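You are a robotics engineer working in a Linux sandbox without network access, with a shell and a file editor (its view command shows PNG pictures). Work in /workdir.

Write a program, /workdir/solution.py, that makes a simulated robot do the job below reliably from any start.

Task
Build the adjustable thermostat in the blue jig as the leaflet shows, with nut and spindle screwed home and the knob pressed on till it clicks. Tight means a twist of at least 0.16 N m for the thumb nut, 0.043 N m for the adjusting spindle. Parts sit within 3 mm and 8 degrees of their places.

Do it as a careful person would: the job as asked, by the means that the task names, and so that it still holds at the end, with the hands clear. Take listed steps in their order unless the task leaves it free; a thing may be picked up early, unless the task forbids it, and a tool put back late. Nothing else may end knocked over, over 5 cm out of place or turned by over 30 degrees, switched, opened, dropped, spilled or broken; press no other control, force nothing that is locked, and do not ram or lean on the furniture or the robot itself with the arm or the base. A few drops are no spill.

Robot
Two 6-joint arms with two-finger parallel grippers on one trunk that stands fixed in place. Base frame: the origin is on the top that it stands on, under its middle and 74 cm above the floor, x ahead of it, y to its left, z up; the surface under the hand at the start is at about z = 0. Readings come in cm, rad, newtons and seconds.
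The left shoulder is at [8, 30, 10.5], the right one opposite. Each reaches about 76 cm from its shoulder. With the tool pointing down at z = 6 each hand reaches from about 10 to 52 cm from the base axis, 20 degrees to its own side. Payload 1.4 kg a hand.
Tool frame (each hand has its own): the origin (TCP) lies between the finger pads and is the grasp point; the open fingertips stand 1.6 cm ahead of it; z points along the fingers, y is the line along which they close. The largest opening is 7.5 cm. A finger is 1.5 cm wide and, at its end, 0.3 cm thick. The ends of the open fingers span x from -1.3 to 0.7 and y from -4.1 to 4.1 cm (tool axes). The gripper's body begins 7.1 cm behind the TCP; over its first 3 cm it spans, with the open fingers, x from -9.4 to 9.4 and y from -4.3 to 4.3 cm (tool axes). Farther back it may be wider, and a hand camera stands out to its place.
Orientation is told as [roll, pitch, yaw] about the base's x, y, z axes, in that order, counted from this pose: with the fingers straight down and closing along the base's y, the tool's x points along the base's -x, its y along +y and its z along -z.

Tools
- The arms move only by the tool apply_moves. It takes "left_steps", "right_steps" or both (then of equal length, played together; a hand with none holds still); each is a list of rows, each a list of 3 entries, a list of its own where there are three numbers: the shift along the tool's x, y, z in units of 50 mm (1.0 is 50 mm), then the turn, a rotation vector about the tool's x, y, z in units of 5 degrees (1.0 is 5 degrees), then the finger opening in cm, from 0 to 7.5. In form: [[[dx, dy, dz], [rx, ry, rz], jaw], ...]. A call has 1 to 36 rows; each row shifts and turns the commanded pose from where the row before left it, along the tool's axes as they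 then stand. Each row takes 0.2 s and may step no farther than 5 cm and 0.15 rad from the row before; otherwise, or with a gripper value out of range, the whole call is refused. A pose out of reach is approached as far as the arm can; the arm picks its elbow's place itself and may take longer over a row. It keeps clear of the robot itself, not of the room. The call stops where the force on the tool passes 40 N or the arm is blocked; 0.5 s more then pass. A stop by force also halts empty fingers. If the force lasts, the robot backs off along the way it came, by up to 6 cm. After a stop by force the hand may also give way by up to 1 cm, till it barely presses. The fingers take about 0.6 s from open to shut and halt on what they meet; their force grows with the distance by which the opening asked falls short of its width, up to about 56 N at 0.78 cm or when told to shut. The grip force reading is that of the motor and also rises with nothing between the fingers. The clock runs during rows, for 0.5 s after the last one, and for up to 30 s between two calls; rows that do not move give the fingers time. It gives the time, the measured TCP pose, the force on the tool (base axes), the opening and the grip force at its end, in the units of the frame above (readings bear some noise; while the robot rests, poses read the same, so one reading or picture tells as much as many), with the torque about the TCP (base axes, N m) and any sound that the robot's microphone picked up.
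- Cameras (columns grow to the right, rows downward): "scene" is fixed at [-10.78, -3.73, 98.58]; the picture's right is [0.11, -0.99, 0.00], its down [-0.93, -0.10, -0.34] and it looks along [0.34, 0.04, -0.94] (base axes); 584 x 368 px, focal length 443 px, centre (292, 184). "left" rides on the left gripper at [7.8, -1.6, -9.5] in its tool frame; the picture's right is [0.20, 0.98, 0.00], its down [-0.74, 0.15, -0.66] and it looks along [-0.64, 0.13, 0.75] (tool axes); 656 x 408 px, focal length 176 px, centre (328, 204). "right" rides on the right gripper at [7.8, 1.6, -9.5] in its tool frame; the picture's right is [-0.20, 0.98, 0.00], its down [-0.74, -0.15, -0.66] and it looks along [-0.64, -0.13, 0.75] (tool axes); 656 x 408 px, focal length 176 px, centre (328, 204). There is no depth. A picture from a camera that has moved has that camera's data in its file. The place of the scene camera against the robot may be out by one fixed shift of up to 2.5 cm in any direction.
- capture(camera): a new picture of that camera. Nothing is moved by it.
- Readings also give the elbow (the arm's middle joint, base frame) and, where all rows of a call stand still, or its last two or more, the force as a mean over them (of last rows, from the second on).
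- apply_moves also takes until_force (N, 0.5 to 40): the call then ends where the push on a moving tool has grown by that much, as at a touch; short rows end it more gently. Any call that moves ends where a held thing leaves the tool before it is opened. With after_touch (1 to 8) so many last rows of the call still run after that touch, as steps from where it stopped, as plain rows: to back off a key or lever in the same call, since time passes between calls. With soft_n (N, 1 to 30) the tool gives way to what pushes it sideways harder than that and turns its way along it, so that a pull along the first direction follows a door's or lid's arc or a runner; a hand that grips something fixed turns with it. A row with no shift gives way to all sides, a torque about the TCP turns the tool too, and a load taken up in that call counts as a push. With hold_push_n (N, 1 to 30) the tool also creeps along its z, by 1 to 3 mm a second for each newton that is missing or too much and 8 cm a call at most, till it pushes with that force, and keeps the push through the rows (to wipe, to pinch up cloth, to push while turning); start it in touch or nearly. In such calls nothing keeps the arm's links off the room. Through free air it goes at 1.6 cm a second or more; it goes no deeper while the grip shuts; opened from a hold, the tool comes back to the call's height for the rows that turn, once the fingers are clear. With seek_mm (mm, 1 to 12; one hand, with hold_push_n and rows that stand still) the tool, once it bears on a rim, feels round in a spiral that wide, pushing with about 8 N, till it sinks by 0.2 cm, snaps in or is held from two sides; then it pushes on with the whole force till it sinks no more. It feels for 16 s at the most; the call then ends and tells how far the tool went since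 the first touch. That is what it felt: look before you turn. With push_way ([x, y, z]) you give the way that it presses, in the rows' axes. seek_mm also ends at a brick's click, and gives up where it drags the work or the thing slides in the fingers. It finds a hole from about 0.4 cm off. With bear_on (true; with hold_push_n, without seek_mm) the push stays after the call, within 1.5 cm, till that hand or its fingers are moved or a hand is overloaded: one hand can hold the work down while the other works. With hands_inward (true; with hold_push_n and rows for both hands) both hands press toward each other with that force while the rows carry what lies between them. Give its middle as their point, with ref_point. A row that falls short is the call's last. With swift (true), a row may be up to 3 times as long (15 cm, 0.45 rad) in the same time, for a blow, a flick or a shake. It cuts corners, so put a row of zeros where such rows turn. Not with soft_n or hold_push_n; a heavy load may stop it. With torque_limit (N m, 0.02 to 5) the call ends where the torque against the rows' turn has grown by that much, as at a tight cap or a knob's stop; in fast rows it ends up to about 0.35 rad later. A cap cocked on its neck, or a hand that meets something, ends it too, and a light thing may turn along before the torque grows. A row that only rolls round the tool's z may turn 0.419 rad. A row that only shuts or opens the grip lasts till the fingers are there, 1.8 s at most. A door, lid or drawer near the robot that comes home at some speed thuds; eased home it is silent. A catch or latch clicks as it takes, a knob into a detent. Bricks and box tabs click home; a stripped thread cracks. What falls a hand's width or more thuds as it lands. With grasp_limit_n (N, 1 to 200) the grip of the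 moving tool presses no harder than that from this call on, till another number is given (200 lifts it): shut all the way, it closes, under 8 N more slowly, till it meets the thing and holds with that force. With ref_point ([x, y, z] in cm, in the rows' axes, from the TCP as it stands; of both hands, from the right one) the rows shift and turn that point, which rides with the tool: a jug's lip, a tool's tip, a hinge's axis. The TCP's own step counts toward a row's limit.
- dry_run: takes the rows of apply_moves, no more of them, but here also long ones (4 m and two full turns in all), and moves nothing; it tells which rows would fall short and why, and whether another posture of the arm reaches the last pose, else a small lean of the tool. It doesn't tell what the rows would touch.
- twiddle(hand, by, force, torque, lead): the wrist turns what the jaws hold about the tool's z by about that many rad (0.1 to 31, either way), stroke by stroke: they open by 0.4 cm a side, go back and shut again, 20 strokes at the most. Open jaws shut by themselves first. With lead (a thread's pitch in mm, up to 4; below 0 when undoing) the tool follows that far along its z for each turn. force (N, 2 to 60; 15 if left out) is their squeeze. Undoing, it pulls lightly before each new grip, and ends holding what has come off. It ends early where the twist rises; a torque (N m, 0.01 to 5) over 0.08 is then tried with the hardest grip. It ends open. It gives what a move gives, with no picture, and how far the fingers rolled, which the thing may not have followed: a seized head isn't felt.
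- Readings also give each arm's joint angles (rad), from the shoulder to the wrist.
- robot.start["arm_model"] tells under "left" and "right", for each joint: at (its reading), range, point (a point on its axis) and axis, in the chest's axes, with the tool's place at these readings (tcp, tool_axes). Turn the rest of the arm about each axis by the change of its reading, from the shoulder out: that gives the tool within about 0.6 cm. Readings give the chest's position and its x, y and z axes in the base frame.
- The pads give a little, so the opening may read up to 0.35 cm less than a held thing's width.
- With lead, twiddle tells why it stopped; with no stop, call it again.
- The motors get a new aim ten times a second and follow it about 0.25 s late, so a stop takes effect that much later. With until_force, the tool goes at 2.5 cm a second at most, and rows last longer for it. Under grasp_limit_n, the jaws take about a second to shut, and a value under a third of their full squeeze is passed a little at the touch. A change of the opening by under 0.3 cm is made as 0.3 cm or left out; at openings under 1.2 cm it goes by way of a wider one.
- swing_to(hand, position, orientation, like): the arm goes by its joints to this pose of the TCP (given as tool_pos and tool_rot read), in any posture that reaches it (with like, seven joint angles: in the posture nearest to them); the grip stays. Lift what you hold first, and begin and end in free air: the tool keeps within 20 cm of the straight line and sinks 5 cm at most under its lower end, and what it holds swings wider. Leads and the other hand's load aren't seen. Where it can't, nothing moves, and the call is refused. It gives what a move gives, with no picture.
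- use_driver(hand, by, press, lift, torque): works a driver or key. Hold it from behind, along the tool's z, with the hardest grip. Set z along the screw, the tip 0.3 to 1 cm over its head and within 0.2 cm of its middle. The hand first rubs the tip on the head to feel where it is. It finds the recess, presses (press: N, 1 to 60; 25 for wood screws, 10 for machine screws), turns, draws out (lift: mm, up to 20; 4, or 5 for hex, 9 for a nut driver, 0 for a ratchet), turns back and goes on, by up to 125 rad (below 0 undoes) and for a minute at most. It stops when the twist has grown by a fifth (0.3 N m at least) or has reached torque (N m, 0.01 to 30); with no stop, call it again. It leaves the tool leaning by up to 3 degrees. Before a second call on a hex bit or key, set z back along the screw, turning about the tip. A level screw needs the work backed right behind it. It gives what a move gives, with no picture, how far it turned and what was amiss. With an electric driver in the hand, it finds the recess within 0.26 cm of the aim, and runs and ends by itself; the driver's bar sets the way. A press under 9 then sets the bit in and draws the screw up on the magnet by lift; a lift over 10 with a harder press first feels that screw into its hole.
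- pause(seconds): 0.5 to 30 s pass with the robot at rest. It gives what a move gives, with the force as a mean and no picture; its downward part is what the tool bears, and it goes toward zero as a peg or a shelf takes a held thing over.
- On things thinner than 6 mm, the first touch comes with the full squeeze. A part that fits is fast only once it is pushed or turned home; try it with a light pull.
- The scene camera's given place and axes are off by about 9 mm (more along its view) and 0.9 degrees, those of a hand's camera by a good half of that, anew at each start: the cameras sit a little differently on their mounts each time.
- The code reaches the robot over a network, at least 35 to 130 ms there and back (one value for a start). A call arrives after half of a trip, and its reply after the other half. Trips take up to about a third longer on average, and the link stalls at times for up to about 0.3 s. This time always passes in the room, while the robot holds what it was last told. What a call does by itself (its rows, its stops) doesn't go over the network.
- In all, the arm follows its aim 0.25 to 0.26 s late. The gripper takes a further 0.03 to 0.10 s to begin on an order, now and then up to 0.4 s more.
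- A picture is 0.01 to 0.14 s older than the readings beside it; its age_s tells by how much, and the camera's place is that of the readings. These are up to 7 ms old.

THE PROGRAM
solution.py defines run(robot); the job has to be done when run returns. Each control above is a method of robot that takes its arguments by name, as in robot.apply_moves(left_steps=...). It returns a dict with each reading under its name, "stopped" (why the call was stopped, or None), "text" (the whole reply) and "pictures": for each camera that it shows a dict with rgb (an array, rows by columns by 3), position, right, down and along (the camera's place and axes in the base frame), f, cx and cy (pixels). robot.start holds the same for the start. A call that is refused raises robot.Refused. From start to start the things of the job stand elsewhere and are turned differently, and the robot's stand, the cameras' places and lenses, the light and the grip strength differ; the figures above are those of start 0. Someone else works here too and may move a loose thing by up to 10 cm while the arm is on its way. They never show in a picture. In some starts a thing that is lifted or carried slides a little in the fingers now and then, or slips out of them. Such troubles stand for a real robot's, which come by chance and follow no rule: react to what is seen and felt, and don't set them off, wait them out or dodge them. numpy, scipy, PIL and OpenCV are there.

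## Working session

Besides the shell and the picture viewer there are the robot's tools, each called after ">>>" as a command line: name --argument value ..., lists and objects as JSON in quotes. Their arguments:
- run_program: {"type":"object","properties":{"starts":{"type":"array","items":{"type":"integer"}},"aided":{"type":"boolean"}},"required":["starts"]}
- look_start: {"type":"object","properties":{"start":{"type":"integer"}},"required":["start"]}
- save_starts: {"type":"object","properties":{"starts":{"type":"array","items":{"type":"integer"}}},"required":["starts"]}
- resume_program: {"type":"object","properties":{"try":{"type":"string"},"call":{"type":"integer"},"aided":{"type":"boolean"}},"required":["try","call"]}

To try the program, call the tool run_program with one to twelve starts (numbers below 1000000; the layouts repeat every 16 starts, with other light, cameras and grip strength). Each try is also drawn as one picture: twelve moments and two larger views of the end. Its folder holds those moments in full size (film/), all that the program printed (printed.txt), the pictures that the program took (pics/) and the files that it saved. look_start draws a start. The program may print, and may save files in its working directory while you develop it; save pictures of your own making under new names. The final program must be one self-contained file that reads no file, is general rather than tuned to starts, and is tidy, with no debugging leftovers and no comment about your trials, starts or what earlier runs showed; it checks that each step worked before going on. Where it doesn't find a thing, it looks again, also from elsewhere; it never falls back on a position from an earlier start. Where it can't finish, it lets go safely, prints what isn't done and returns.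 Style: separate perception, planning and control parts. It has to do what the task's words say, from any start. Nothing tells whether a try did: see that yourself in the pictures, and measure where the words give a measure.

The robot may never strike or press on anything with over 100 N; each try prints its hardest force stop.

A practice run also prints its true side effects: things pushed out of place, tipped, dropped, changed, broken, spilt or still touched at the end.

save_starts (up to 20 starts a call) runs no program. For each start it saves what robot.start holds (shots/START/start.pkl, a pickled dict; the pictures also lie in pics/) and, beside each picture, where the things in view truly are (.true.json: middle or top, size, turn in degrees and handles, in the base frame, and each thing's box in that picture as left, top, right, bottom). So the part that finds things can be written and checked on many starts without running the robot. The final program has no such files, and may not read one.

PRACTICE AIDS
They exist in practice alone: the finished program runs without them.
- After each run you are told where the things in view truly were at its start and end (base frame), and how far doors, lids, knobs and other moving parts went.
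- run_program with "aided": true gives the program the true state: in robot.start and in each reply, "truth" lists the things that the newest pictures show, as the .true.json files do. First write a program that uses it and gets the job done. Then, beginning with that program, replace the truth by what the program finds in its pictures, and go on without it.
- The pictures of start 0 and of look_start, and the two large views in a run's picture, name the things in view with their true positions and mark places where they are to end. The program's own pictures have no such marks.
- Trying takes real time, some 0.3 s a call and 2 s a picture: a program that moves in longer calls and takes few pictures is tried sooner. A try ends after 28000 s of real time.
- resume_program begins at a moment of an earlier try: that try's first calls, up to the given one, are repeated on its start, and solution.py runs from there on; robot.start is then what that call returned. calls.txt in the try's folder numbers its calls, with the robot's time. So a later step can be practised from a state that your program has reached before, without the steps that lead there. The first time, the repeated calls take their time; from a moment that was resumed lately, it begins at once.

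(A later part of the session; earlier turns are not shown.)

```bash
cd /workdir
for s in 1 15 14; do echo == $s; grep -E "WIND" runs/022_start$s/log.txt | cut -c1-230; done; grep -E "pin" runs/022_start*/log.txt | grep -E "SEATED|PICKED" | cut -c1-200
```

```text
== 1
[1031 1317s] WIND False 8 h 3.63 [0.07, 0.06] T[27.4, 3.1, 6.0] -159/0 z[5.4, 6.6]
[1042 1399s] WIND False 8 h 3.56 [0.07, 0.07] T[27.4, 3.2, 6.0] -13/1 z[5.4, 6.6]
[1053 1475s] WIND False 8 h 3.52 [0.06, 0.06] T[27.4, 3.2, 5.9] 136/1 z[5.3, 6.6]
[1064 1550s] WIND False 8 h 3.46 [0.06, 0.06] T[27.5, 3.2, 5.9] -87/0 z[5.3, 6.5]
[1076 1629s] WIND False 8 h 3.41 [0.03, 0.05] T[27.4, 3.2, 5.8] 55/0 z[5.2, 6.4]
[1089 1723s] WIND False 4 h 3.36 [0.05, 0.03, 0.01, 0.03] T[27.4, 3.2, 5.8] -161/1 z[5.2, 6.5]
[1104 1810s] WIND False 4 h 3.32 [0.1, 0.04, 0.07, 0.05] T[27.4, 3.2, 5.8] -16/1 z[5.1, 6.4]
[1119 1890s] WIND False 4 h 3.26 [0.07, 0.01, 0.06, 0.05] T[27.4, 3.2, 5.7] 134/0 z[5.1, 6.3]
[1136 1983s] WIND False 2 h 3.22 [0.03, 0.05, 0.07, 0.04, 0.05, 0.07, 0.06, 0.07] T[27.4, 3.2, 5.6] -88/1 z[5.0, 6.3]
[1154 2085s] WIND False 2 h 3.16 [0.06, 0.02, 0.08, 0.04, 0.09, 0.08, 0.11, 0.17] T[27.5, 3.2, 5.6] 55/1 z[5.0, 6.2]
[1169 2137s] WIND True 2 h 3.13 [0.3, 0.28, 0.02, 0.43, 0.48] T[27.5, 3.1, 5.6] 5/0 z[5.0, 6.2]
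[1397 2405s] WIND False 8 h 3.10 [0.03, 0.07] T[27.5, 0.3, 7.1] -19/0 z[4.8, 9.5]
[1408 2455s] WIND False 8 h 3.04 [0.05, -0.01] T[27.5, 0.3, 7.1] 126/0 z[4.7, 9.4]
[1420 2502s] WIND False 8 h 2.97 [0.03, 0.03] T[27.5, 0.3, 7.0] -93/0 z[4.7, 9.4]
[1432 2550s] WIND False 8 h 2.92 [0.06, 0.02] T[27.6, 0.3, 7.0] 52/1 z[4.6, 9.3]
[1444 2596s] WIND False 8 h 2.86 [0.04, 0.06] T[27.6, 0.3, 6.9] -163/0 z[4.6, 9.3]
[1456 2655s] WIND False 8 h 2.80 [0.02, 0.02] T[27.5, 0.3, 6.8] -19/0 z[4.5, 9.2]
[1470 2723s] WIND False 4 h 2.73 [0.05, 0.0, 0.01, 0.04] T[27.6, 0.3, 6.8] 123/0 z[4.4, 9.1]
[1487 2799s] WIND False 4 h 2.68 [0.04, 0.03, 0.03, 0.05] T[27.6, 0.3, 6.7] -94/0 z[4.4, 9.1]
[1505 2895s] WIND False 2 h 2.62 [0.01, 0.05, 0.03, 0.04, 0.03, 0.04, 0.02, -0.01] T[27.5, 0.3, 6.7] 50/0 z[4.3, 9.0]
[1526 3018s] WIND False 2 h 2.56 [0.04, 0.02, 0.02, 0.07, 0.0, 0.04, 0.04, 0.02, 0.07, 0.05, 0.07, 0.09] T[27.5, 0.3, 6.6] -163/0 z[4.3, 9.0]
[1542 3078s] WIND True 2 h 2.51 [0.19, 0.08, 0.23, 0.11, 0.22, 0.15] T[27.5, 0.3, 6.6] -166/0 z[4.2, 9.0]
== 15
[1033 1293s] WIND False 8 h 3.61 [0.04, 0.04] T[22.5, -6.9, 6.0] 32/0 z[5.4, 6.6]
[1045 1376s] WIND False 8 h 3.54 [0.06, 0.06] T[22.5, -6.9, 6.0] 176/0 z[5.4, 6.6]
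[1058 1447s] WIND False 8 h 3.49 [0.06, 0.03] T[22.5, -6.9, 5.9] -31/0 z[5.3, 6.5]
[1069 1523s] WIND False 8 h 3.46 [0.06, 0.01] T[22.5, -6.9, 5.9] 107/0 z[5.3, 6.5]
[1083 1618s] WIND False 4 h 3.40 [0.03, 0.02, 0.01, 0.06] T[22.5, -6.9, 5.8] -110/0 z[5.2, 6.4]
[1096 1703s] WIND False 4 h 3.35 [0.04, 0.03, 0.03, 0.07] T[22.5, -6.9, 5.8] 33/0 z[5.2, 6.4]
[1109 1787s] WIND False 4 h 3.29 [0.01, 0.08, 0.04, 0.0] T[22.5, -6.9, 5.7] 178/0 z[5.1, 6.3]
[1128 1929s] WIND False 2 h 3.25 [0.03, 0.05, 0.06, 0.04, 0.05, 0.04, 0.06, 0.06] T[22.5, -6.9, 5.7] -31/0 z[5.1, 6.3]
[1145 2061s] WIND False 2 h 3.20 [0.04, 0.08, 0.07, 0.02, 0.01, 0.04, 0.04, 0.04] T[22.5, -6.9, 5.6] 107/0 z[5.0, 6.2]
[1164 2176s] WIND False 2 h 3.15 [0.04, 0.05, 0.05, 0.07, 0.06, 0.08, 0.08, 0.2] T[22.5, -6.9, 5.6] -117/1 z[5.0, 6.2]
[1178 2219s] WIND True 2 h 3.10 [0.34, 0.43] T[22.5, -6.9, 5.6] -157/0 z[5.0, 6.2]
[1274 2346s] WIND False 8 h 3.10 [0.03, 0.05] T[22.5, -9.7, 7.1] -41/0 z[4.8, 9.5]
[1290 2378s] WIND False 8 h 3.03 [0.03, 0.03] T[22.5, -9.7, 7.1] 104/0 z[4.7, 9.4]
[1303 2406s] WIND False 8 h 2.98 [0.02, 0.02] T[22.5, -9.7, 7.0] -112/0 z[4.7, 9.4]
[1321 2436s] WIND False 8 h 2.91 [0.03, 0.05] T[22.5, -9.7, 7.0] 30/0 z[4.6, 9.3]
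[1343 2480s] WIND False 8 h 2.85 [0.07, 0.02, 0.08, 0.04, 0.03, 0.03, 0.04, 0.05, 0.04] T[22.5, -9.7, 6.9] 170/0 z[4.6, 9.3]
[1354 2508s] WIND False 8 h 2.79 [0.02, 0.03] T[22.5, -9.7, 6.8] -46/0 z[4.5, 9.2]
[1367 2538s] WIND False 4 h 2.73 [0.04, 0.05, 0.04, 0.02] T[22.4, -9.7, 6.8] 100/1 z[4.4, 9.2]
[1386 2578s] WIND False 4 h 2.68 [0.05, 0.08, 0.04, 0.05, 0.02, 0.01, 0.02, 0.0, 0.02, -0.01] T[22.4, -9.7, 6.7] -118/0 z[4.4, 9.1]
[1405 2627s] WIND False 2 h 2.60 [0.01, 0.02, 0.04, 0.04, 0.01, 0.02, 0.01, 0.02] T[22.4, -9.7, 6.7] 23/0 z[4.3, 9.0]
[1426 2681s] WIND False 2 h 2.55 [-0.01, 0.02, 0.03, 0.02, 0.03, 0.03, 0.06, 0.3] T[22.4, -9.7, 6.6] 173/1 z[4.3, 9.0]
[1443 2710s] WIND True 2 h 2.50 [0.13, 0.27] T[22.5, -9.7, 6.6] 173/0 z[4.3, 9.0]
== 14
[1210 1596s] WIND False 8 h 3.60 [0.07, 0.06] T[27.5, 3.1, 6.0] 117/0 z[5.4, 6.6]
[1226 1670s] WIND False 8 h 3.54 [0.01, 0.07] T[27.4, 3.2, 6.0] -91/1 z[5.4, 6.6]
[1238 1742s] WIND False 8 h 3.48 [0.06, 0.06] T[27.4, 3.2, 5.9] 47/1 z[5.3, 6.5]
[1249 1809s] WIND False 8 h 3.43 [0.06, 0.06] T[27.5, 3.2, 5.9] -171/1 z[5.3, 6.5]
[1262 1887s] WIND False 4 h 3.38 [0.05, 0.07, 0.05, 0.06] T[27.5, 3.2, 5.8] -28/0 z[5.2, 6.4]
[1275 1971s] WIND False 4 h 3.33 [0.04, 0.02, 0.05, 0.1] T[27.4, 3.2, 5.8] 117/1 z[5.2, 6.4]
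[1290 2066s] WIND False 4 h 3.27 [0.07, 0.04, 0.06, 0.03] T[27.4, 3.2, 5.7] -91/0 z[5.1, 6.3]
[1307 2179s] WIND False 2 h 3.25 [0.02, 0.06, 0.07, 0.03, 0.06, 0.03, 0.08, 0.07] T[27.5, 3.1, 5.7] 47/0 z[5.1, 6.3]
[1324 2274s] WIND False 2 h 3.20 [0.03, 0.04, 0.07, 0.03, 0.05, 0.06, 0.05, 0.07] T[27.5, 3.2, 5.6] -171/1 z[5.0, 6.3]
[1341 2366s] WIND False 2 h 3.14 [0.04, 0.04, 0.05, 0.02, 0.04, 0.05, 0.08, 0.13] T[27.5, 3.2, 5.6] -27/1 z[5.0, 6.2]
[1355 2416s] WIND True 2 h 3.10 [0.21, 0.28, 0.29, 0.42, 0.5] T[27.5, 3.1, 5.6] -85/0 z[5.0, 6.2]
[1475 2581s] WIND False 8 h 3.10 [0.06, 0.06] T[27.5, 0.3, 7.1] -66/0 z[4.8, 9.5]
[1486 2632s] WIND False 8 h 3.03 [0.03, 0.03] T[27.5, 0.3, 7.1] 80/0 z[4.7, 9.4]
[1497 2685s] WIND False 8 h 2.98 [0.03, 0.05] T[27.5, 0.3, 7.0] -134/0 z[4.7, 9.4]
[1508 2747s] WIND False 8 h 2.92 [0.05, 0.03] T[27.5, 0.3, 7.0] 8/0 z[4.6, 9.3]
[1523 2804s] WIND False 8 h 2.86 [0.02, 0.04] T[27.5, 0.3, 6.9] 150/0 z[4.6, 9.3]
[1534 2861s] WIND False 8 h 2.79 [0.04, 0.04] T[27.5, 0.3, 6.8] -67/0 z[4.5, 9.2]
[1547 2929s] WIND False 4 h 2.73 [0.02, 0.04, 0.07, 0.05] T[27.5, 0.3, 6.8] 80/0 z[4.4, 9.1]
[1561 3002s] WIND False 4 h 2.67 [0.03, 0.04, 0.02, 0.01] T[27.5, 0.3, 6.7] -138/0 z[4.4, 9.1]
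[1579 3090s] WIND False 2 h 2.61 [0.02, 0.07, 0.01, 0.04, 0.04, 0.08, 0.01, 0.0] T[27.5, 0.3, 6.7] 5/1 z[4.3, 9.0]
[1596 3178s] WIND False 2 h 2.55 [0.05, 0.01, 0.04, 0.01, 0.04, 0.04, 0.04, 0.12] T[27.5, 0.3, 6.6] 148/1 z[4.2, 9.0]
[1608 3231s] WIND True 2 h 2.50 [0.12, 0.19, 0.15] T[27.4, 0.3, 6.6] 145/0 z[4.2, 9.0]
runs/022_start1/log.txt:[317 392s] PICKED pin right 0.30 T[37.7, -8.0, 3.2] 140/0 z[2.6, 3.9]
runs/022_start1/log.txt:[400 481s] SEATED pin match 0.88/34 [0.2 0.0 0.1|6 4 2618] h 0.66 tilt 0.4 T[27.5, -1.1, 3.2] -159/0 z[2.6, 3.9]
runs/022_start1/log.txt:[1272 2251s] PICKED spindle right 1.65 T[29.6, -27.4, 3.9] -68/88 z[2.7, 5.1]
runs/022_start1/log.txt:[1309 2281s] PICKED spindle left 1.67 T[35.2, -2.2, 3.3] -40/90 z[2.1, 4.4]
runs/022_start1/log.txt:[1377 2360s] SEATED spindle match 0.92/250 [0.0 -0.1 1.1|1 -12 524] h 3.11 tilt 0.4 T[27.5, 0.3, 7.2] -165/0 z[4.9, 9.6]
runs/022_start14/log.txt:[364 462s] PICKED pin right 0.29 T[27.1, -35.7, 3.8] 1/2 z[3.2, 4.5]
runs/022_start14/log.txt:[423 548s] SEATED pin match 0.46/28 [-0.0 -0.2 -0.0|1 -0 1833] h 0.65 tilt 0.1 T[27.5, -1.7, 3.7] 12/17 z[3.0, 4.4]
runs/022_start14/log.txt:[1396 2452s] PICKED spindle right 1.66 T[41.6, -20.1, 3.6] 6/90 z[2.5, 4.7]
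runs/022_start14/log.txt:[1451 2535s] SEATED spindle match 0.78/167 [0.0 0.1 1.1|-13 0 1309] h 3.11 tilt 0.5 T[27.5, 0.4, 7.2] 146/0 z[4.9, 9.6]
runs/022_start15/log.txt:[322 379s] PICKED pin right 0.29 T[39.2, -20.7, 3.4] -150/1 z[2.7, 4.0]
runs/022_start15/log.txt:[371 452s] SEATED pin match 0.88/32 [0.2 -0.2 0.0|13 -9 3142] h 0.65 tilt 0.6 T[22.4, -11.0, 3.2] -70/0 z[2.6, 3.9]
runs/022_start15/log.txt:[1205 2245s] PICKED spindle right 1.71 T[13.0, -40.2, 3.6] 86/88 z[2.6, 4.6]
runs/022_start15/log.txt:[1254 2313s] SEATED spindle match 0.85/240 [-0.0 -0.3 1.0|-6 -7 1571] h 3.10 tilt 0.4 T[22.5, -9.7, 7.2] 174/0 z[4.9, 9.6]
runs/022_start3/log.txt:[374 472s] PICKED pin right 0.31 T[18.4, 16.5, 3.4] 36/1 z[2.8, 4.1]
runs/022_start3/log.txt:[429 541s] SEATED pin match 0.77/26 [0.1 -0.1 0.1|-0 4 0] h 0.66 tilt 0.3 T[22.4, 4.0, 3.2] -47/0 z[2.6, 3.9]
```

```bash
cd /workdir && grep -n "DONE bimetal" runs/022_start0/log.txt | cut -c1-50; awk '/DONE bimetal/{f=1} f{print} /RECOVER/{if(f) exit}' runs/022_start0/log.txt | cut -c1-220
```

```text
173:[322 392s] DONE bimetal T[27.5, 11.2, 2.8] -88
[322 392s] DONE bimetal T[27.5, 11.2, 2.8] -88/0 z[2.4, 3.1] T[27.5, 11.0, 4.0] -90/0 z[1.9, 6.1]
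[322 392s] CHECKPOINT 2 call 322
[322 393s] transfer pin [42.08  2.6  -0.  ] 0.9s 1.39 right contact [0.58 0.58 0.95] toolz [ 0.24  0.24 -0.94] toolx [-0.66 -0.66 -0.34] [ 0.01 -0.94 -0.34]
[323 393s] route left 1 0.8s [42.9 30.1 28.5]
[327 398s] route right 1 0.1s [42.3  2.8  6.5]
[330 402s] REFIT [''] 0.64 -> 0.64 [-0.2 1.1 -0.4|-2 1 2]
[330 402s]   look50 pin=1.00/24 jig=0.48/183 r[-0.2 1.1 -0.4|-2 1 2] part [-0.1 0.0 0.0|0 -0 0] sig [0.7 0.7 0.1|4 4 0]
[333 405s]   settle True 3 [8.8 0.6 27.1|-3 8 -7] -> [0.4 0.2 -0.4|6 18 -1]
[334 405s]   look51 pin=1.00/28 jig=0.44/177 r[-0.0 0.8 -0.3|2 1 -3] part [0.0 0.1 0.0|0 -0 -0] sig [0.6 0.7 0.1|4 4 0]
[337 407s]   settle True 3 [3.5 -0.5 8.3|4 16 1] -> [0.2 0.2 0.5|-2 8 1]
[338 408s]   look52 pin=0.96/28 jig=0.99/146 r[0.3 0.5 -0.8|-1 2 0] part [0.0 0.1 0.0|0 -0 -0] sig [0.6 0.7 0.1|4 4 0]
[341 410s]   settle True 3 [2.2 -0.2 7.9|-1 5 1] -> [0.2 0.2 0.4|0 13 -6]
[342 411s]   look53 pin=1.00/30 jig=0.98/112 r[0.1 0.6 -0.0|2 1 -2] part [0.0 0.1 0.0|0 -0 0] sig [0.6 0.7 0.1|4 4 0]
[343 411s] shut 0.00 0.00
[343 411s] RECOVER the fingers missed the pin T[41.2, 1.9, 0.2] -38/90 z[0.0, 0.4]
```

```bash
cd /workdir && cat vw.py; ./py - <<'EOF'
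import cv2,numpy as np
ims=[cv2.imread(f'runs/022_start0/dbg/{n:04d}.jpg') for n in (50,51,52,53)]
cv2.imwrite('v/a.png',np.vstack([np.hstack(ims[:2]),np.hstack(ims[2:])]))
EOF
ls runs/022_start0 runs/022_start0/pics | head -40; grep -n -A3 -E "^ *34[1-4]" runs/022_start0/calls.txt | cut -c1-300 | head -20
```

```text
#!/usr/bin/env python3
"""vw.py out scale cols [rot] files...  (file[:x0,y0,x1,y1])"""
import sys,cv2,numpy as np
out,scale,cols=sys.argv[1],float(sys.argv[2]),int(sys.argv[3]); fs=sys.argv[4:]
rot=fs[0]=='rot'
if rot: fs=fs[1:]
ims=[]
for f in fs:
    c=None
    if ':' in f: f,c=f.split(':'); c=list(map(int,c.split(',')))
    im=cv2.imread(f)
    if c: im=im[c[1]:c[3],c[0]:c[2]]
    if rot: im=im[::-1,::-1]
    im=cv2.resize(im,None,fx=scale,fy=scale,interpolation=cv2.INTER_CUBIC)
    cv2.putText(im,f.split('/')[-1][:-4],(4,14),0,0.5,(0,255,255),1)
    ims.append(im)
H=max(i.shape[0] for i in ims);W=max(i.shape[1] for i in ims)
ims=[np.pad(i,((0,H-i.shape[0]),(0,W-i.shape[1]),(0,0))) for i in ims]
while len(ims)%cols: ims.append(np.zeros_like(ims[0]))
cv2.imwrite('/workdir/v/'+out+'.png',np.vstack([np.hstack(ims[i:i+cols]) for i in range(0,len(ims),cols)]))
runs/022_start0:
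calls.txt
ck_0.pkl
ck_1.pkl
ck_2.pkl
ck_r343.pkl
ck_r417.pkl
ck_r453.pkl
ck_r511.pkl
ck_r563.pkl
dbg
film
film.png
log.txt
pics
printed.txt
scenery.pkl
solution.py
stills.pkl

runs/022_start0/pics:
000_left.json
000_left.png
000_right.json
000_right.png
000_scene.json
000_scene.png
006_left.json
006_left.png
008_left.json
008_left.png
010_left.json
010_left.png
017_right.json
017_right.png
019_right.json
019_right.png
021_right.json
021_right.png
025_left.json
341:341 495.0 s apply_moves
342:342 495.1 s capture
343:343 496.7 s apply_moves
344:344 498.0 s apply_moves
345-345 499.0 s apply_moves
346-346 500.0 s apply_moves
347-347 501.0 s apply_moves
```

View /workdir/v/a.png

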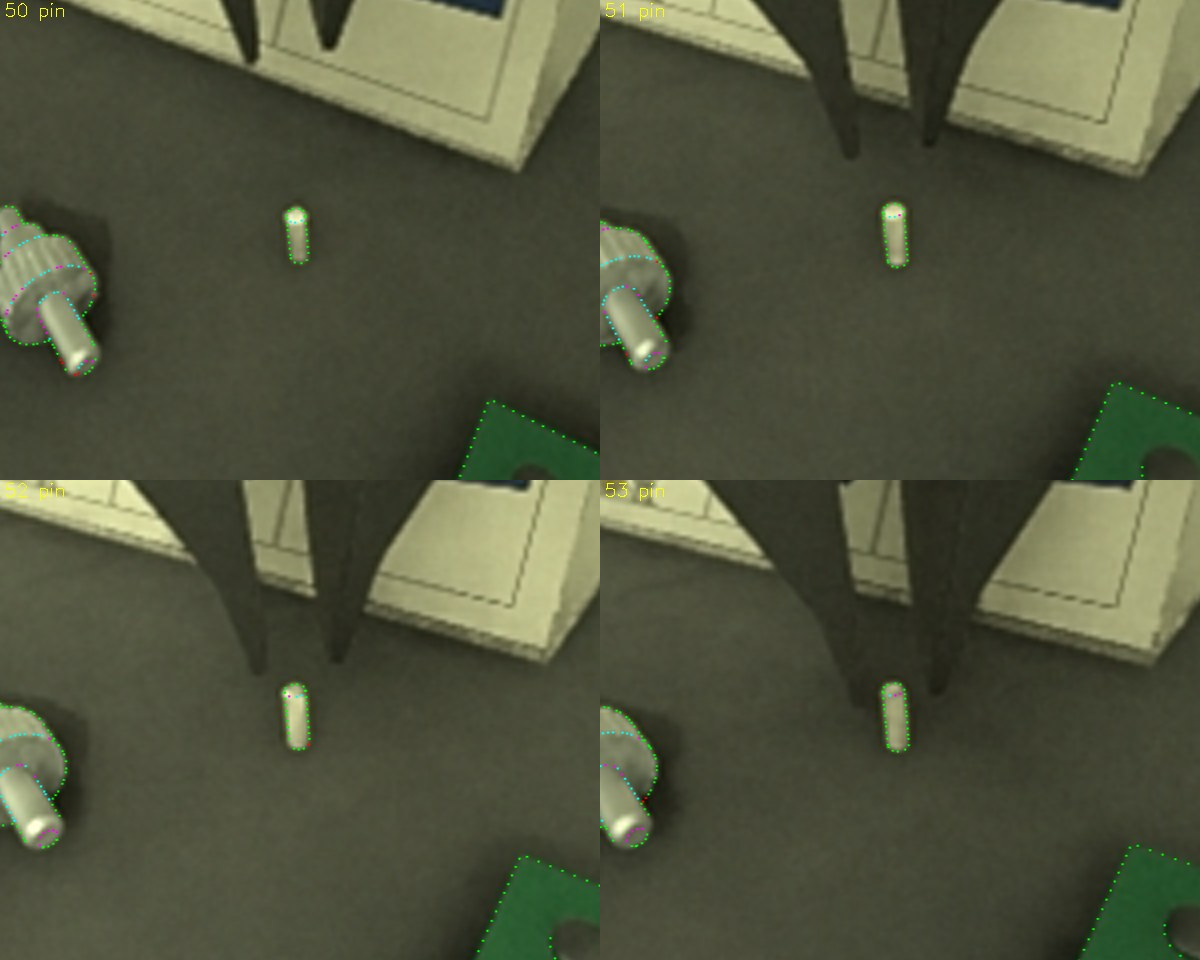

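```bash
cd /workdir && awk '/DONE bimetal/{f=1} f{print} /DONE pin/{if(f) exit}' runs/022_start14/log.txt | cut -c1-200
```

```text
[342 442s] DONE bimetal T[27.4, 1.2, 2.8] -93/0 z[2.4, 3.1] T[27.5, 1.0, 4.0] -90/0 z[1.9, 6.1]
[342 442s] CHECKPOINT 2 call 342
[342 442s] transfer pin [ 25.73 -35.97   0.  ] 0.3s 1.82 right contact [0.1  0.39 0.67] toolz [ 0. -0. -1.] toolx [-0.26 -0.97  0.  ] [-0.03 -1.   -0.  ]
[343 442s] route left 1 0.5s [42.9 29.5 28.5]
[347 447s] route right 2 0.2s [ 25.8 -35.6   6.3]
[350 450s]   look48 pin=1.00/19 r[-1.3 0.3 0.2|-1 -1 -1] part [0.1 0.4 -0.0|0 -0 -0] sig [0.9 0.7 0.1|4 4 0]
[351 451s]   settle True 1 [1.0 -1.2 25.1|-6 3 3] -> [0.1 -0.2 -0.4|1 -3 -4]
[352 452s]   look49 pin=1.00/21 r[-0.2 0.2 -0.1|1 0 1] part [0.0 0.0 -0.0|0 -0 -0] sig [0.9 0.7 0.1|4 4 0]
[353 453s]   settle True 1 [0.2 -0.4 8.6|0 -3 -4] -> [0.7 0.0 -0.9|7 -3 5]
[354 454s]   look50 pin=1.00/24 r[0.4 -0.2 0.2|2 2 2] part [0.1 0.0 -0.0|0 0 0] sig [0.8 0.6 0.1|4 4 0]
[355 454s]   settle True 1 [0.2 0.2 6.0|6 -5 3] -> [-0.2 0.1 0.5|-3 -3 8]
[356 455s]   look51 pin=0.80/25 r[-0.2 -0.0 -0.4|0 1 0] part [0.0 -0.0 -0.0|0 -0 -0] sig [0.8 0.6 0.1|4 4 0]
[358 456s]   settle True 2 [0.0 0.2 0.9|-3 -4 8] -> [0.3 0.2 0.4|1 20 7]
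[359 457s]   look52 pin=1.00/24 r[-0.1 0.2 -0.1|1 2 -1] part [0.0 -0.0 -0.0|0 -0 0] sig [0.8 0.6 0.1|4 4 0]
[360 458s] shut 0.29 23.00
[361 459s]   look53 pin=0.73/11 r[0.1 0.0 0.0|1 0 1] part [0.1 0.2 0.1|9 -1 0] sig [0.2 0.4 0.5|27 29 15]
[362 460s]   settle True 1 [-0.1 -0.0 -3.5|-0 -0 -0] -> [0.4 0.5 1.2|-18 3 2]
[363 461s]   settle True 1 [0.3 0.5 -3.3|-18 3 2] -> [0.1 0.5 0.7|-29 4 10]
[364 462s] PICKED pin right 0.29 T[27.1, -35.7, 3.8] 1/2 z[3.2, 4.5]
[365 463s] route right 1 0.2s [26.8 -0.9  9.5]
[368 469s] objection 1 left hand would fall short: row 1 (row 1: the arm would meet the other arm; short by 23.4 cm and 1.693 rad; another posture of the arm reaches the last pose)
[369 470s] route left 4 1.0s [34.5  3.9  5.9]
[369 470s] viewpoint left 1.8s [26.77 -1.25  3.49] [13.9   0.45 10.92]
[374 486s] REFIT ['pin'] 0.40 -> 0.40 [0.3 1.2 -0.6|-22 5 -0]
[374 486s]   look54 pin=0.40/25 jig=0.92/629 l[-1.4 -0.3 -0.5|-1 6 1] r[-0.7 0.1 0.4|6 6 -4] part [0.3 1.2 -0.6|-22 5 -0] sig [0.2 0.4 0.7|48 36 18]
[376 491s]   settle True 2 [2.6 -2.7 -20.6|22 -7 2] -> [-0.0 0.1 0.2|7 -12 -3]
[378 494s] REFIT ['pin'] 0.45 -> 0.45 [-0.0 0.0 0.1|-13 3 -0]
[378 494s]   look55 pin=0.45/22 jig=0.91/626 l[0.0 -0.0 0.0|-1 0 1] r[-0.1 -0.1 0.1|2 3 1] part [-0.0 0.0 0.1|-13 3 -0] sig [0.2 0.3 0.6|39 32 18]
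[381 499s]   settle True 3 [-0.2 0.0 -8.8|24 -13 -2] -> [-0.5 -0.1 -1.0|33 -28 -9]
[383 501s] REFIT ['pin'] 0.60 -> 0.60 [0.0 0.1 -0.2|-7 1 -0]
[383 501s]   look56 pin=0.60/20 jig=0.93/620 l[-0.1 -0.0 -0.0|-0 0 -0] r[-0.5 -0.2 0.0|1 1 -0] part [0.0 0.1 -0.2|-7 1 -0] sig [0.2 0.3 0.4|33 31 18]
[388 508s]   settle True 5 [-0.8 -0.6 -10.6|40 -28 -10] -> [-0.1 0.2 0.5|19 -18 5]
[390 510s] REFIT ['pin'] 0.50 -> 0.71 [0.4 1.5 1.0|-3 -1 -0]
[390 510s]   look57 pin=0.71/14 jig=0.91/599 l[-0.0 -0.0 0.0|-1 0 0] r[-0.1 -0.2 0.5|2 3 -0] part [0.4 1.5 1.0|-3 -1 -0] sig [0.3 0.4 0.9|85 44 35]
[396 518s]   settle True 6 [-0.7 -1.4 0.1|25 -15 5] -> [-0.2 -0.1 0.0|30 -15 12]
[398 520s]   look58 pin=0.91/11 jig=0.91/591 l[-0.0 -0.3 0.0|0 -0 0] r[0.1 -0.2 -0.3|1 2 -1] part [-0.0 -0.1 -0.1|-23 1 -0] sig [0.3 0.3 0.6|63 39 35]
[401 524s]   settle True 3 [-0.3 0.2 -0.2|55 -15 12] -> [0.2 -0.1 0.3|16 -7 36]
[403 526s] REFIT ['pin'] 0.58 -> 0.58 [-0.0 -0.0 -0.1|-4 1 0]
[403 526s]   look59 pin=0.58/12 jig=0.93/606 l[-0.0 0.0 -0.0|-0 -0 0] r[-0.7 0.4 -0.1|-1 1 -3] part [-0.0 -0.0 -0.1|-4 1 0] sig [0.3 0.3 0.5|55 37 35]
[405 529s]   settle True 2 [0.3 -0.8 0.3|21 -8 32] -> [-0.1 0.1 -0.1|27 -4 43]
[407 531s]   look60 pin=0.92/12 jig=0.89/598 l[0.1 -0.1 0.0|0 0 -0] r[0.2 -0.4 0.2|2 1 2] part [-0.0 -0.0 0.1|0 -6 -0] sig [0.3 0.3 0.5|48 35 35]
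[408 533s]   settle True 1 [-0.4 0.5 0.0|28 3 45] -> [0.0 0.0 0.0|27 2 42]
[410 534s]   look61 pin=0.77/13 jig=0.91/602 l[-0.0 -0.0 -0.0|-0 -0 0] r[0.1 -0.2 -0.0|-0 -0 1] part [-0.0 -0.0 0.0|-6 -1 -0] sig [0.3 0.2 0.4|42 34 35]
[414 541s]   settle False 4 [-0.1 0.2 -5.6|32 3 43] -> [0.0 0.5 -1.1|33 -13 -18]
[416 543s]   look62 pin=0.60/5 jig=0.92/580 l[0.0 0.0 0.0|-0 -0 -0] r[-0.1 -0.0 -0.0|1 0 0] part [-0.0 -0.0 -0.0|-2 -1 -0] sig [0.3 0.3 0.4|43 35 36]
[418 545s]   settle True 1 [-0.2 0.1 -3.5|-0 -0 -0] -> [0.0 -0.4 -0.7|-5 6 -7]
[420 546s]   settle True 2 [-0.2 -0.3 -5.2|-5 6 -7] -> [-0.3 0.0 0.4|-17 13 -5]
[423 548s]   look63 pin=0.46/28 jig=0.92/618 l[0.0 -0.0 0.0|0 -0 0] r[0.2 -0.1 -0.1|4 -1 -0] part [-0.0 -0.0 -0.0|0 -1 0] sig [0.3 0.3 0.5|19 20 0]
[423 548s] SEATED pin match 0.46/28 [-0.0 -0.2 -0.0|1 -0 1833] h 0.65 tilt 0.1 T[27.5, -1.7, 3.7] 12/17 z[3.0, 4.4]
[423 548s] DONE pin T[27.5, -1.7, 3.7] 12/17 z[3.0, 4.4] T[27.5, 1.0, 4.0] -90/0 z[1.9, 6.1]
```

```bash
cd /workdir && ./py - <<'EOF'
import cv2,numpy as np
ims=[cv2.imread(f'runs/022_start14/dbg/{n:04d}.jpg')[100:380] for n in (54,57,61,62,63)]
cv2.imwrite('v/a.png',np.vstack(ims))
EOF
```

```text
(no output)
```

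View /workdir/v/a.png

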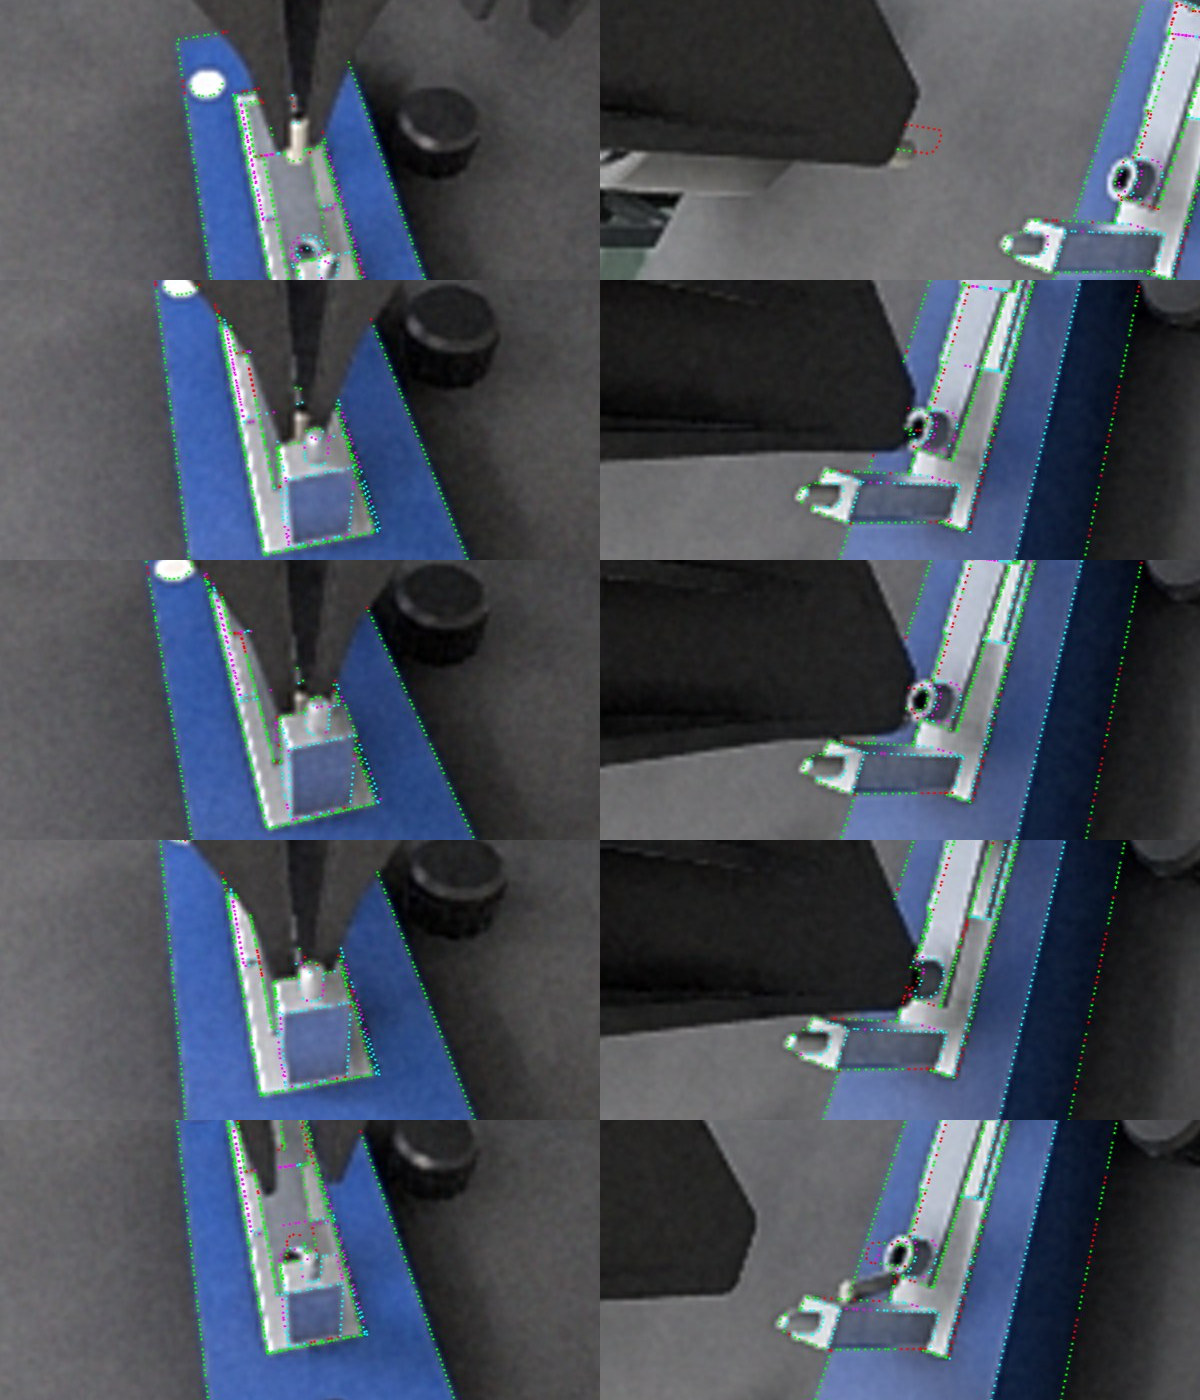

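```bash
cd /workdir && echo == 7; cut -c1-250 runs/022_start7/log.txt | head -20; echo == 9; cut -c1-250 runs/022_start9/log.txt | grep -v objection | head -40;  grep objection runs/022_start9/log.txt | cut -c1-260 | awk 'NR%60==1'; echo == 12; cut -c1-250 runs/022_start12/log.txt | grep -E "SCENERY|IDENT bracket|transfer" | head -12
```

```text
== 7
[5 5s] fingers left 7.50 0.94 [ 7.52 -1.06 -9.3 ] [0.6 0.2 0.2 2.4 4.1 2. ]
[7 6s] fingers left 3.01 0.67 [ 7.51 -1.11 -9.29] [0.3 0.2 0.2 2.1 2.5 1.3]
[9 8s] fingers left 0.00 0.84 [ 7.52 -1.06 -9.31] [0.2 0.2 0.2 2.  1.4 1.1]
[14 13s] fingers right 7.50 0.95 [ 7.42  1.93 -9.31] [0.6 0.2 0.2 2.5 4.2 2.1]
[16 14s] fingers right 2.99 0.68 [ 7.43  1.89 -9.3 ] [0.2 0.2 0.2 2.2 1.7 1.1]
[18 16s] fingers right 0.00 0.90 [ 7.42  1.9  -9.31] [0.1 0.2 0.2 2.  1.2 1. ]
[46 63s] SCENERY False 10.0s {} []
[74 121s] SCENERY False 20.1s {} []
[100 236s] SCENERY False 73.7s {} []
[100 236s] Traceback (most recent call last):
  File "solution.py", line 6, in run
    job.set_up(); job.take_stock()
    ~~~~~~~~~~^^
  File "/workdir/src/i_job.py", line 109, in set_up
    raise Setback("the jig, the board and the rack are not to be seen")
f_arm.Setback: the jig, the board and the rack are not to be seen

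== 9
[5 5s] fingers left 7.49 0.94 [ 8.03 -1.66 -9.32] [0.6 0.3 0.2 2.6 3.8 2.1]
[7 6s] fingers left 2.96 0.73 [ 8.02 -1.68 -9.32] [0.3 0.2 0.2 2.3 2.1 1.2]
[9 7s] fingers left 0.00 0.84 [ 8.03 -1.63 -9.34] [0.2 0.2 0.2 2.2 1.4 1.1]
[14 12s] fingers right 7.49 0.95 [ 8.27  1.66 -9.97] [0.6 0.3 0.2 2.8 4.  2.2]
[16 13s] fingers right 3.02 0.78 [ 8.25  1.7  -9.98] [0.3 0.3 0.2 2.4 2.2 1.3]
[18 15s] fingers right 0.00 0.89 [ 8.26  1.66 -9.99] [0.2 0.2 0.2 2.3 1.4 1.1]
[45 54s] SCENERY True 4.1s {'jig': array([22.88, 16.05]), 'board': array([26.78, -3.91]), 'rack': array([27.45, 35.97])} [(array([ 43.48, -55.12]), -89), (array([43.19, 24.02]), -88)]
[47 56s] route left 1 0.2s [29.2 14.2 14.1]
[47 56s] viewpoint left 2.0s [24.74 17.07  1.  ] [-5.44 -2.11 20.45]
[50 60s]   look1 jig=0.98/329 board=0.96/181 rack=0.90/231 l[-0.2 1.8 0.7|-5 -0 3]
[52 62s] route left 1 0.2s [ 9.6  6.9 13.8]
[52 62s] viewpoint left 0.9s [ 7.29 13.71  1.  ] [-3.8  -2.33 22.61]
[54 64s]   look2 jig=0.99/208 board=0.81/75 rack=0.70/239 l[-1.4 -0.4 2.6|-13 -11 3]
[56 66s] route left 4 0.6s [12.1 45.1 12.9]
[56 66s] viewpoint left 1.2s [14.65 38.81  1.  ] [-11.39   0.28  18.27]
[58 72s] TEXT apply_moves None ['left hand out of reach, approached as far as the arm can: row 12 (row 12: joint 4 at its end (1 is at the shoulder); short by 0.9 cm and 0.035 rad)', "left joints allow a turn about the tool's z of: [0.0, 0.0]"] ['lef
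[60 73s] route left 0 0.1s [17.  42.2 13.3]
[61 73s] route left 0 0.1s [18.6 43.3 13.2]
[62 73s] route left 0 0.1s [14.1 46.6 14.5]
[63 73s] route left 0 0.1s [15.5 43.8 14.5]
[64 74s] route left 0 0.1s [22.7 44.8 13.8]
[65 74s] route left 0 0.1s [17.9 46.6 13.8]
[66 74s] route left 0 0.2s [19.2 44.9 13.4]
[67 74s] route left 0 0.1s [15.3 43.4 16. ]
[67 74s] viewpoint left 2.3s [14.65 38.81  1.  ] None
[68 75s] route left 0 0.1s [45.2 -3.1 14. ]
[69 75s] route left 0 0.1s [46.8  1.3 13.5]
[70 76s] route left 0 0.1s [41.9 -4.  13.3]
[71 76s] route left 0 0.1s [46.4 -0.9 13.3]
[72 76s] route left 0 0.1s [42.8  4.1 14.4]
[73 76s] route left 0 0.1s [43.7  3.7 13.8]
[74 77s] route left 0 0.1s [45.5 -2.2 16.1]
[75 77s] route left 0 0.1s [42.6  1.2 16.4]
[75 77s] viewpoint left 2.5s [41.53  1.54  1.  ] None
[76 77s] route left 0 0.1s [45.1  4.9 17.3]
[77 78s] route left 0 0.1s [45.6 -3.2 14.1]
[78 78s] route left 0 0.1s [40.3  0.8 14.9]
[79 78s] route left 0 0.1s [44.4  2.5 15.3]
[80 78s] route left 0 0.1s [42.   3.8 13.6]
[81 79s] route left 0 0.1s [40.5  4.6 14.8]
[55 65s] objection 1 left hand would fall short: row 1 (row 1: joint 4 at its end (1 is at the shoulder); short by 23.2 cm and 0.698 rad; another posture of the arm reaches the last pose)
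[297 145s] objection 1 left hand would fall short: row 1 (row 1: joint 4 at its end (1 is at the shoulder); short by 23.9 cm and 1.065 rad; another posture of the arm reaches the last pose)
[389 177s] objection 1 left hand would fall short: row 1 (row 1: joint 4 at its end (1 is at the shoulder); short by 7.3 cm and 0.942 rad; another posture of the arm reaches the last pose)
== 12
[46 55s] SCENERY True 5.3s {'jig': array([22.81,  5.89]), 'board': array([ 26.73, -14.1 ]), 'rack': array([27.36, 25.91])} [(array([44.22, -5.46]), -88), (array([ 44.07, -65.62]), -89)]
[155 168s] IDENT bracket 20 7.1s ['1.41', '1.33', '1.03'] 2 [14.07 14.1   0.01] -23/0 T[13.9, 14.2, 2.1] -22/0 z[0.0, 4.2]
[165 242s] IDENT bracket 22 2.9s ['0.79', '0.77', '0.65'] 2 [44.46 12.05 -0.  ] 93/0 T[13.9, 14.2, 2.1] -22/0 z[0.0, 4.2]
[212 291s] IDENT bracket 28 3.6s ['0.96', '0.81', '0.79'] 1 [44.17 12.19 -0.  ] -88/0 T[13.9, 14.2, 2.1] -22/0 z[0.0, 4.2]
[212 291s] transfer bracket [44.17 12.19 -0.  ] 0.2s None
[212 291s] transfer bracket [32.  9.  0.] 0.2s 2.06 left contact [-2.1   0.12  1.5 ] toolz [ 0.  0. -1.] toolx [0.82 0.58 0.  ] [-1.  0. -0.]
[212 291s] transfer bracket [44.17 12.19 -0.  ] 0.2s None
[212 292s] transfer bracket [33.5  7.5  0. ] 0.4s 1.73 right contact [-2.1  -0.12  1.5 ] toolz [ 0.  0. -1.] toolx [-1.   -0.03  0.  ] [ 1. -0.  0.]
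[212 292s] transfer bracket [44.17 12.19 -0.  ] 0.2s None
[212 292s] transfer bracket [32.5  6.5  0. ] 0.1s 2.13 left contact [-2.1   0.12  1.5 ] toolz [ 0.  0. -1.] toolx [-0.82  0.58  0.  ] [-1.  0. -0.]
[212 292s] transfer bracket [44.17 12.19 -0.  ] 0.2s None
[212 292s] transfer bracket [32.  10.5  0. ] 0.1s 2.18 left contact [3.42 0.   1.4 ] toolz [ 0.  0. -1.] toolx [-0.83  0.56  0.  ] [ 0.  1. -0.]
```

```bash
cd /workdir && echo == 3; grep -B6 -A3 RECOVER runs/022_start3/log.txt | grep -v objection | cut -c1-330; echo == 14; grep -E "IDENT knob" runs/022_start*/log.txt | cut -c1-200
```

```text
== 3
[220 303s] DONE bracket T[22.5, 6.0, 4.0] -90/0 z[1.9, 6.1] T[22.5, 6.0, 4.0] -90/0 z[1.9, 6.1]
[220 303s] CHECKPOINT 1 call 220
[220 304s] transfer bimetal [21.13 27.66  1.4 ] 0.4s 1.45 left contact [ 2.02  0.   -0.24] toolz [ 0.05 -0.   -1.  ] toolx [-0.02  1.   -0.  ] [ 0.01  1.   -0.  ]
[220 307s] route right 0 3.2s [ 42.9 -30.1  27.1]
[220 310s] route right 0 2.9s [ 42.9 -30.1  27.1]
[220 313s] route right 0 3.5s [ 42.9 -30.1  27.1]
[220 313s] RECOVER there is no clear way for the right arm T[20.9, 25.6, 1.8] -88/0 z[1.4, 2.1]
[220 313s] CHECKPOINT r220 call 220
[223 320s]   settle False 2 [-1.6 -0.4 -3.1|-0 -0 -0] -> [-0.6 -0.5 -1.1|3 6 -9]
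[225 321s]   settle True 2 [-2.7 -1.0 -5.1|3 6 -9] -> [0.3 -0.2 1.3|22 14 3]
--
[1000 1261s] CHECKPOINT 11 call 1000
[1000 1261s] transfer nut [ 14.02 -24.02   0.02] 0.1s 1.47 right contact [ 0.   -0.    0.48] toolz [ 0. -0. -1.] toolx [ 0. -1.  0.] [-0.86  0.51 -0.  ]
[1001 1261s] route left 1 0.4s [42.8 29.8 28.6]
[1005 1265s] route right 1 0.1s [ 14.  -24.    6.1]
[1008 1268s]   look169 nut=0.67/67 jig=1.00/9 r[-0.7 1.3 -0.3|1 -1 -0] part [-0.1 -0.1 0.0|0 -0 0] sig [0.8 0.6 0.1|4 4 0]
[1009 1269s] TEXT apply_moves None ["right hand out of reach, approached as far as the arm can: row 5 (row 5: the arm would meet the robot's body; short by 0.4 cm and 0.0 rad)", "right joints allow a turn about the tool's z of: [0.0, 0.0]"] ['right hand out of reach, approached as far as the arm can', "right joints allow a turn 
[1010 1269s] RECOVER the right arm fell short T[14.4, -24.2, 0.6] 17/0 z[0.0, 1.2]
[1010 1269s] CHECKPOINT r1010 call 1010
[1012 1270s] TEXT apply_moves None ["right hand out of reach, approached as far as the arm can: row 1 (row 1: the arm would meet the robot's body; short by 0.5 cm and 0.035 rad)", "right joints allow a turn about the tool's z of: [0.0, 0.0]"] ['right hand out of reach, approached as far as the arm can', "right joints allow a tur
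[1013 1271s] "/workdir/src/i_job.py", line 387, in recover
== 14
runs/022_start0/log.txt:[169 244s] IDENT knob 22 1.1s ['1.33', '0.55', '0.40'] 0 [ 15.76 -11.01  -0.  ] -0/0 T[15.3, -11.0, 0.9] -88/0 z[0.0, 1.7]
runs/022_start1/log.txt:[155 223s] IDENT knob 20 2.7s ['1.25', '0.87', '0.77'] 0 [ 42.57 -31.5    0.  ] -0/0 T[42.4, -31.6, 0.9] 43/0 z[0.0, 1.7]
runs/022_start1/log.txt:[1808 4740s] IDENT knob 5 1.0s ['0.73', '0.70', '0.68'] 2 None
runs/022_start1/log.txt:[1833 4766s] IDENT knob 9 1.6s ['0.63', '0.63', '0.58'] 2 None
runs/022_start1/log.txt:[1873 4808s] IDENT knob 15 2.0s ['0.60', '0.44', '0.43'] 1 None
runs/022_start1/log.txt:[2077 5013s] IDENT knob 33 1.9s ['0.82', '0.75', '0.70'] 3 [ 25.81 -47.33  -0.  ] -0/0 T[22.1, 4.9, 6.8] 109/0 z[5.9, 7.7]
runs/022_start1/log.txt:[2097 5042s] IDENT knob 36 2.1s ['0.84', '0.78', '0.55'] 2 [ 32.37 -47.45  -0.  ] -0/0 T[22.1, 4.9, 6.8] 109/0 z[5.9, 7.7]
runs/022_start1/log.txt:[2108 5055s] IDENT knob 38 2.4s ['0.73', '0.66', '0.55'] 2 None
runs/022_start12/log.txt:[155 212s] IDENT knob 20 3.6s ['1.28', '0.57', '0.46'] 0 [ 33.64 -25.41  -0.  ] -0/0 T[33.5, -25.1, 0.9] -126/0 z[0.0, 1.7]
runs/022_start14/log.txt:[140 216s] IDENT knob 17 5.8s ['0.96', '0.88', '0.74'] 2 [ 23.44 -47.39   0.  ] 0/0 T[32.4, 3.0, 0.9] -165/0 z[0.0, 1.7]
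runs/022_start14/log.txt:[153 243s] IDENT knob 19 2.1s ['0.76', '0.76', '0.72'] 3 [ 35.98 -40.96  -0.  ] -0/0 T[32.4, 3.0, 0.9] -165/0 z[0.0, 1.7]
runs/022_start14/log.txt:[192 281s] IDENT knob 24 2.7s ['0.69', '0.61', '0.59'] 2 None
runs/022_start14/log.txt:[1725 3382s] IDENT knob 7 1.9s ['1.01', '0.45', '0.45'] 1 [31.96  2.72 -0.  ] -0/0 T[32.4, 3.0, 0.9] -165/0 z[0.0, 1.7]
runs/022_start14/log.txt:[1729 3388s] IDENT knob 8 1.9s ['0.44', '0.41', '0.40'] 0 None
runs/022_start14/log.txt:[1941 3638s] IDENT knob 35 2.2s ['0.82', '0.76', '0.75'] 3 [ 24.18 -41.35  -0.01] -0/0 T[32.4, 3.0, 0.9] -165/0 z[0.0, 1.7]
runs/022_start14/log.txt:[1961 3667s] IDENT knob 38 2.1s ['0.86', '0.67', '0.62'] 1 [ 24.22 -41.3   -0.  ] 0/0 T[32.4, 3.0, 0.9] -165/0 z[0.0, 1.7]
runs/022_start14/log.txt:[1966 3674s] IDENT knob 39 2.2s ['0.68', '0.65', '0.62'] 2 None
runs/022_start15/log.txt:[141 179s] IDENT knob 17 2.2s ['1.35', '0.85', '0.73'] 0 [ 42.24 -15.67   0.  ] 0/0 T[41.5, -14.9, 0.9] -77/0 z[0.0, 1.7]
runs/022_start3/log.txt:[143 211s] IDENT knob 17 2.6s ['1.33', '0.55', '0.39'] 0 [ 9.54 13.46 -0.  ] 0/0 T[9.4, 13.3, 0.9] 143/0 z[0.0, 1.7]
```

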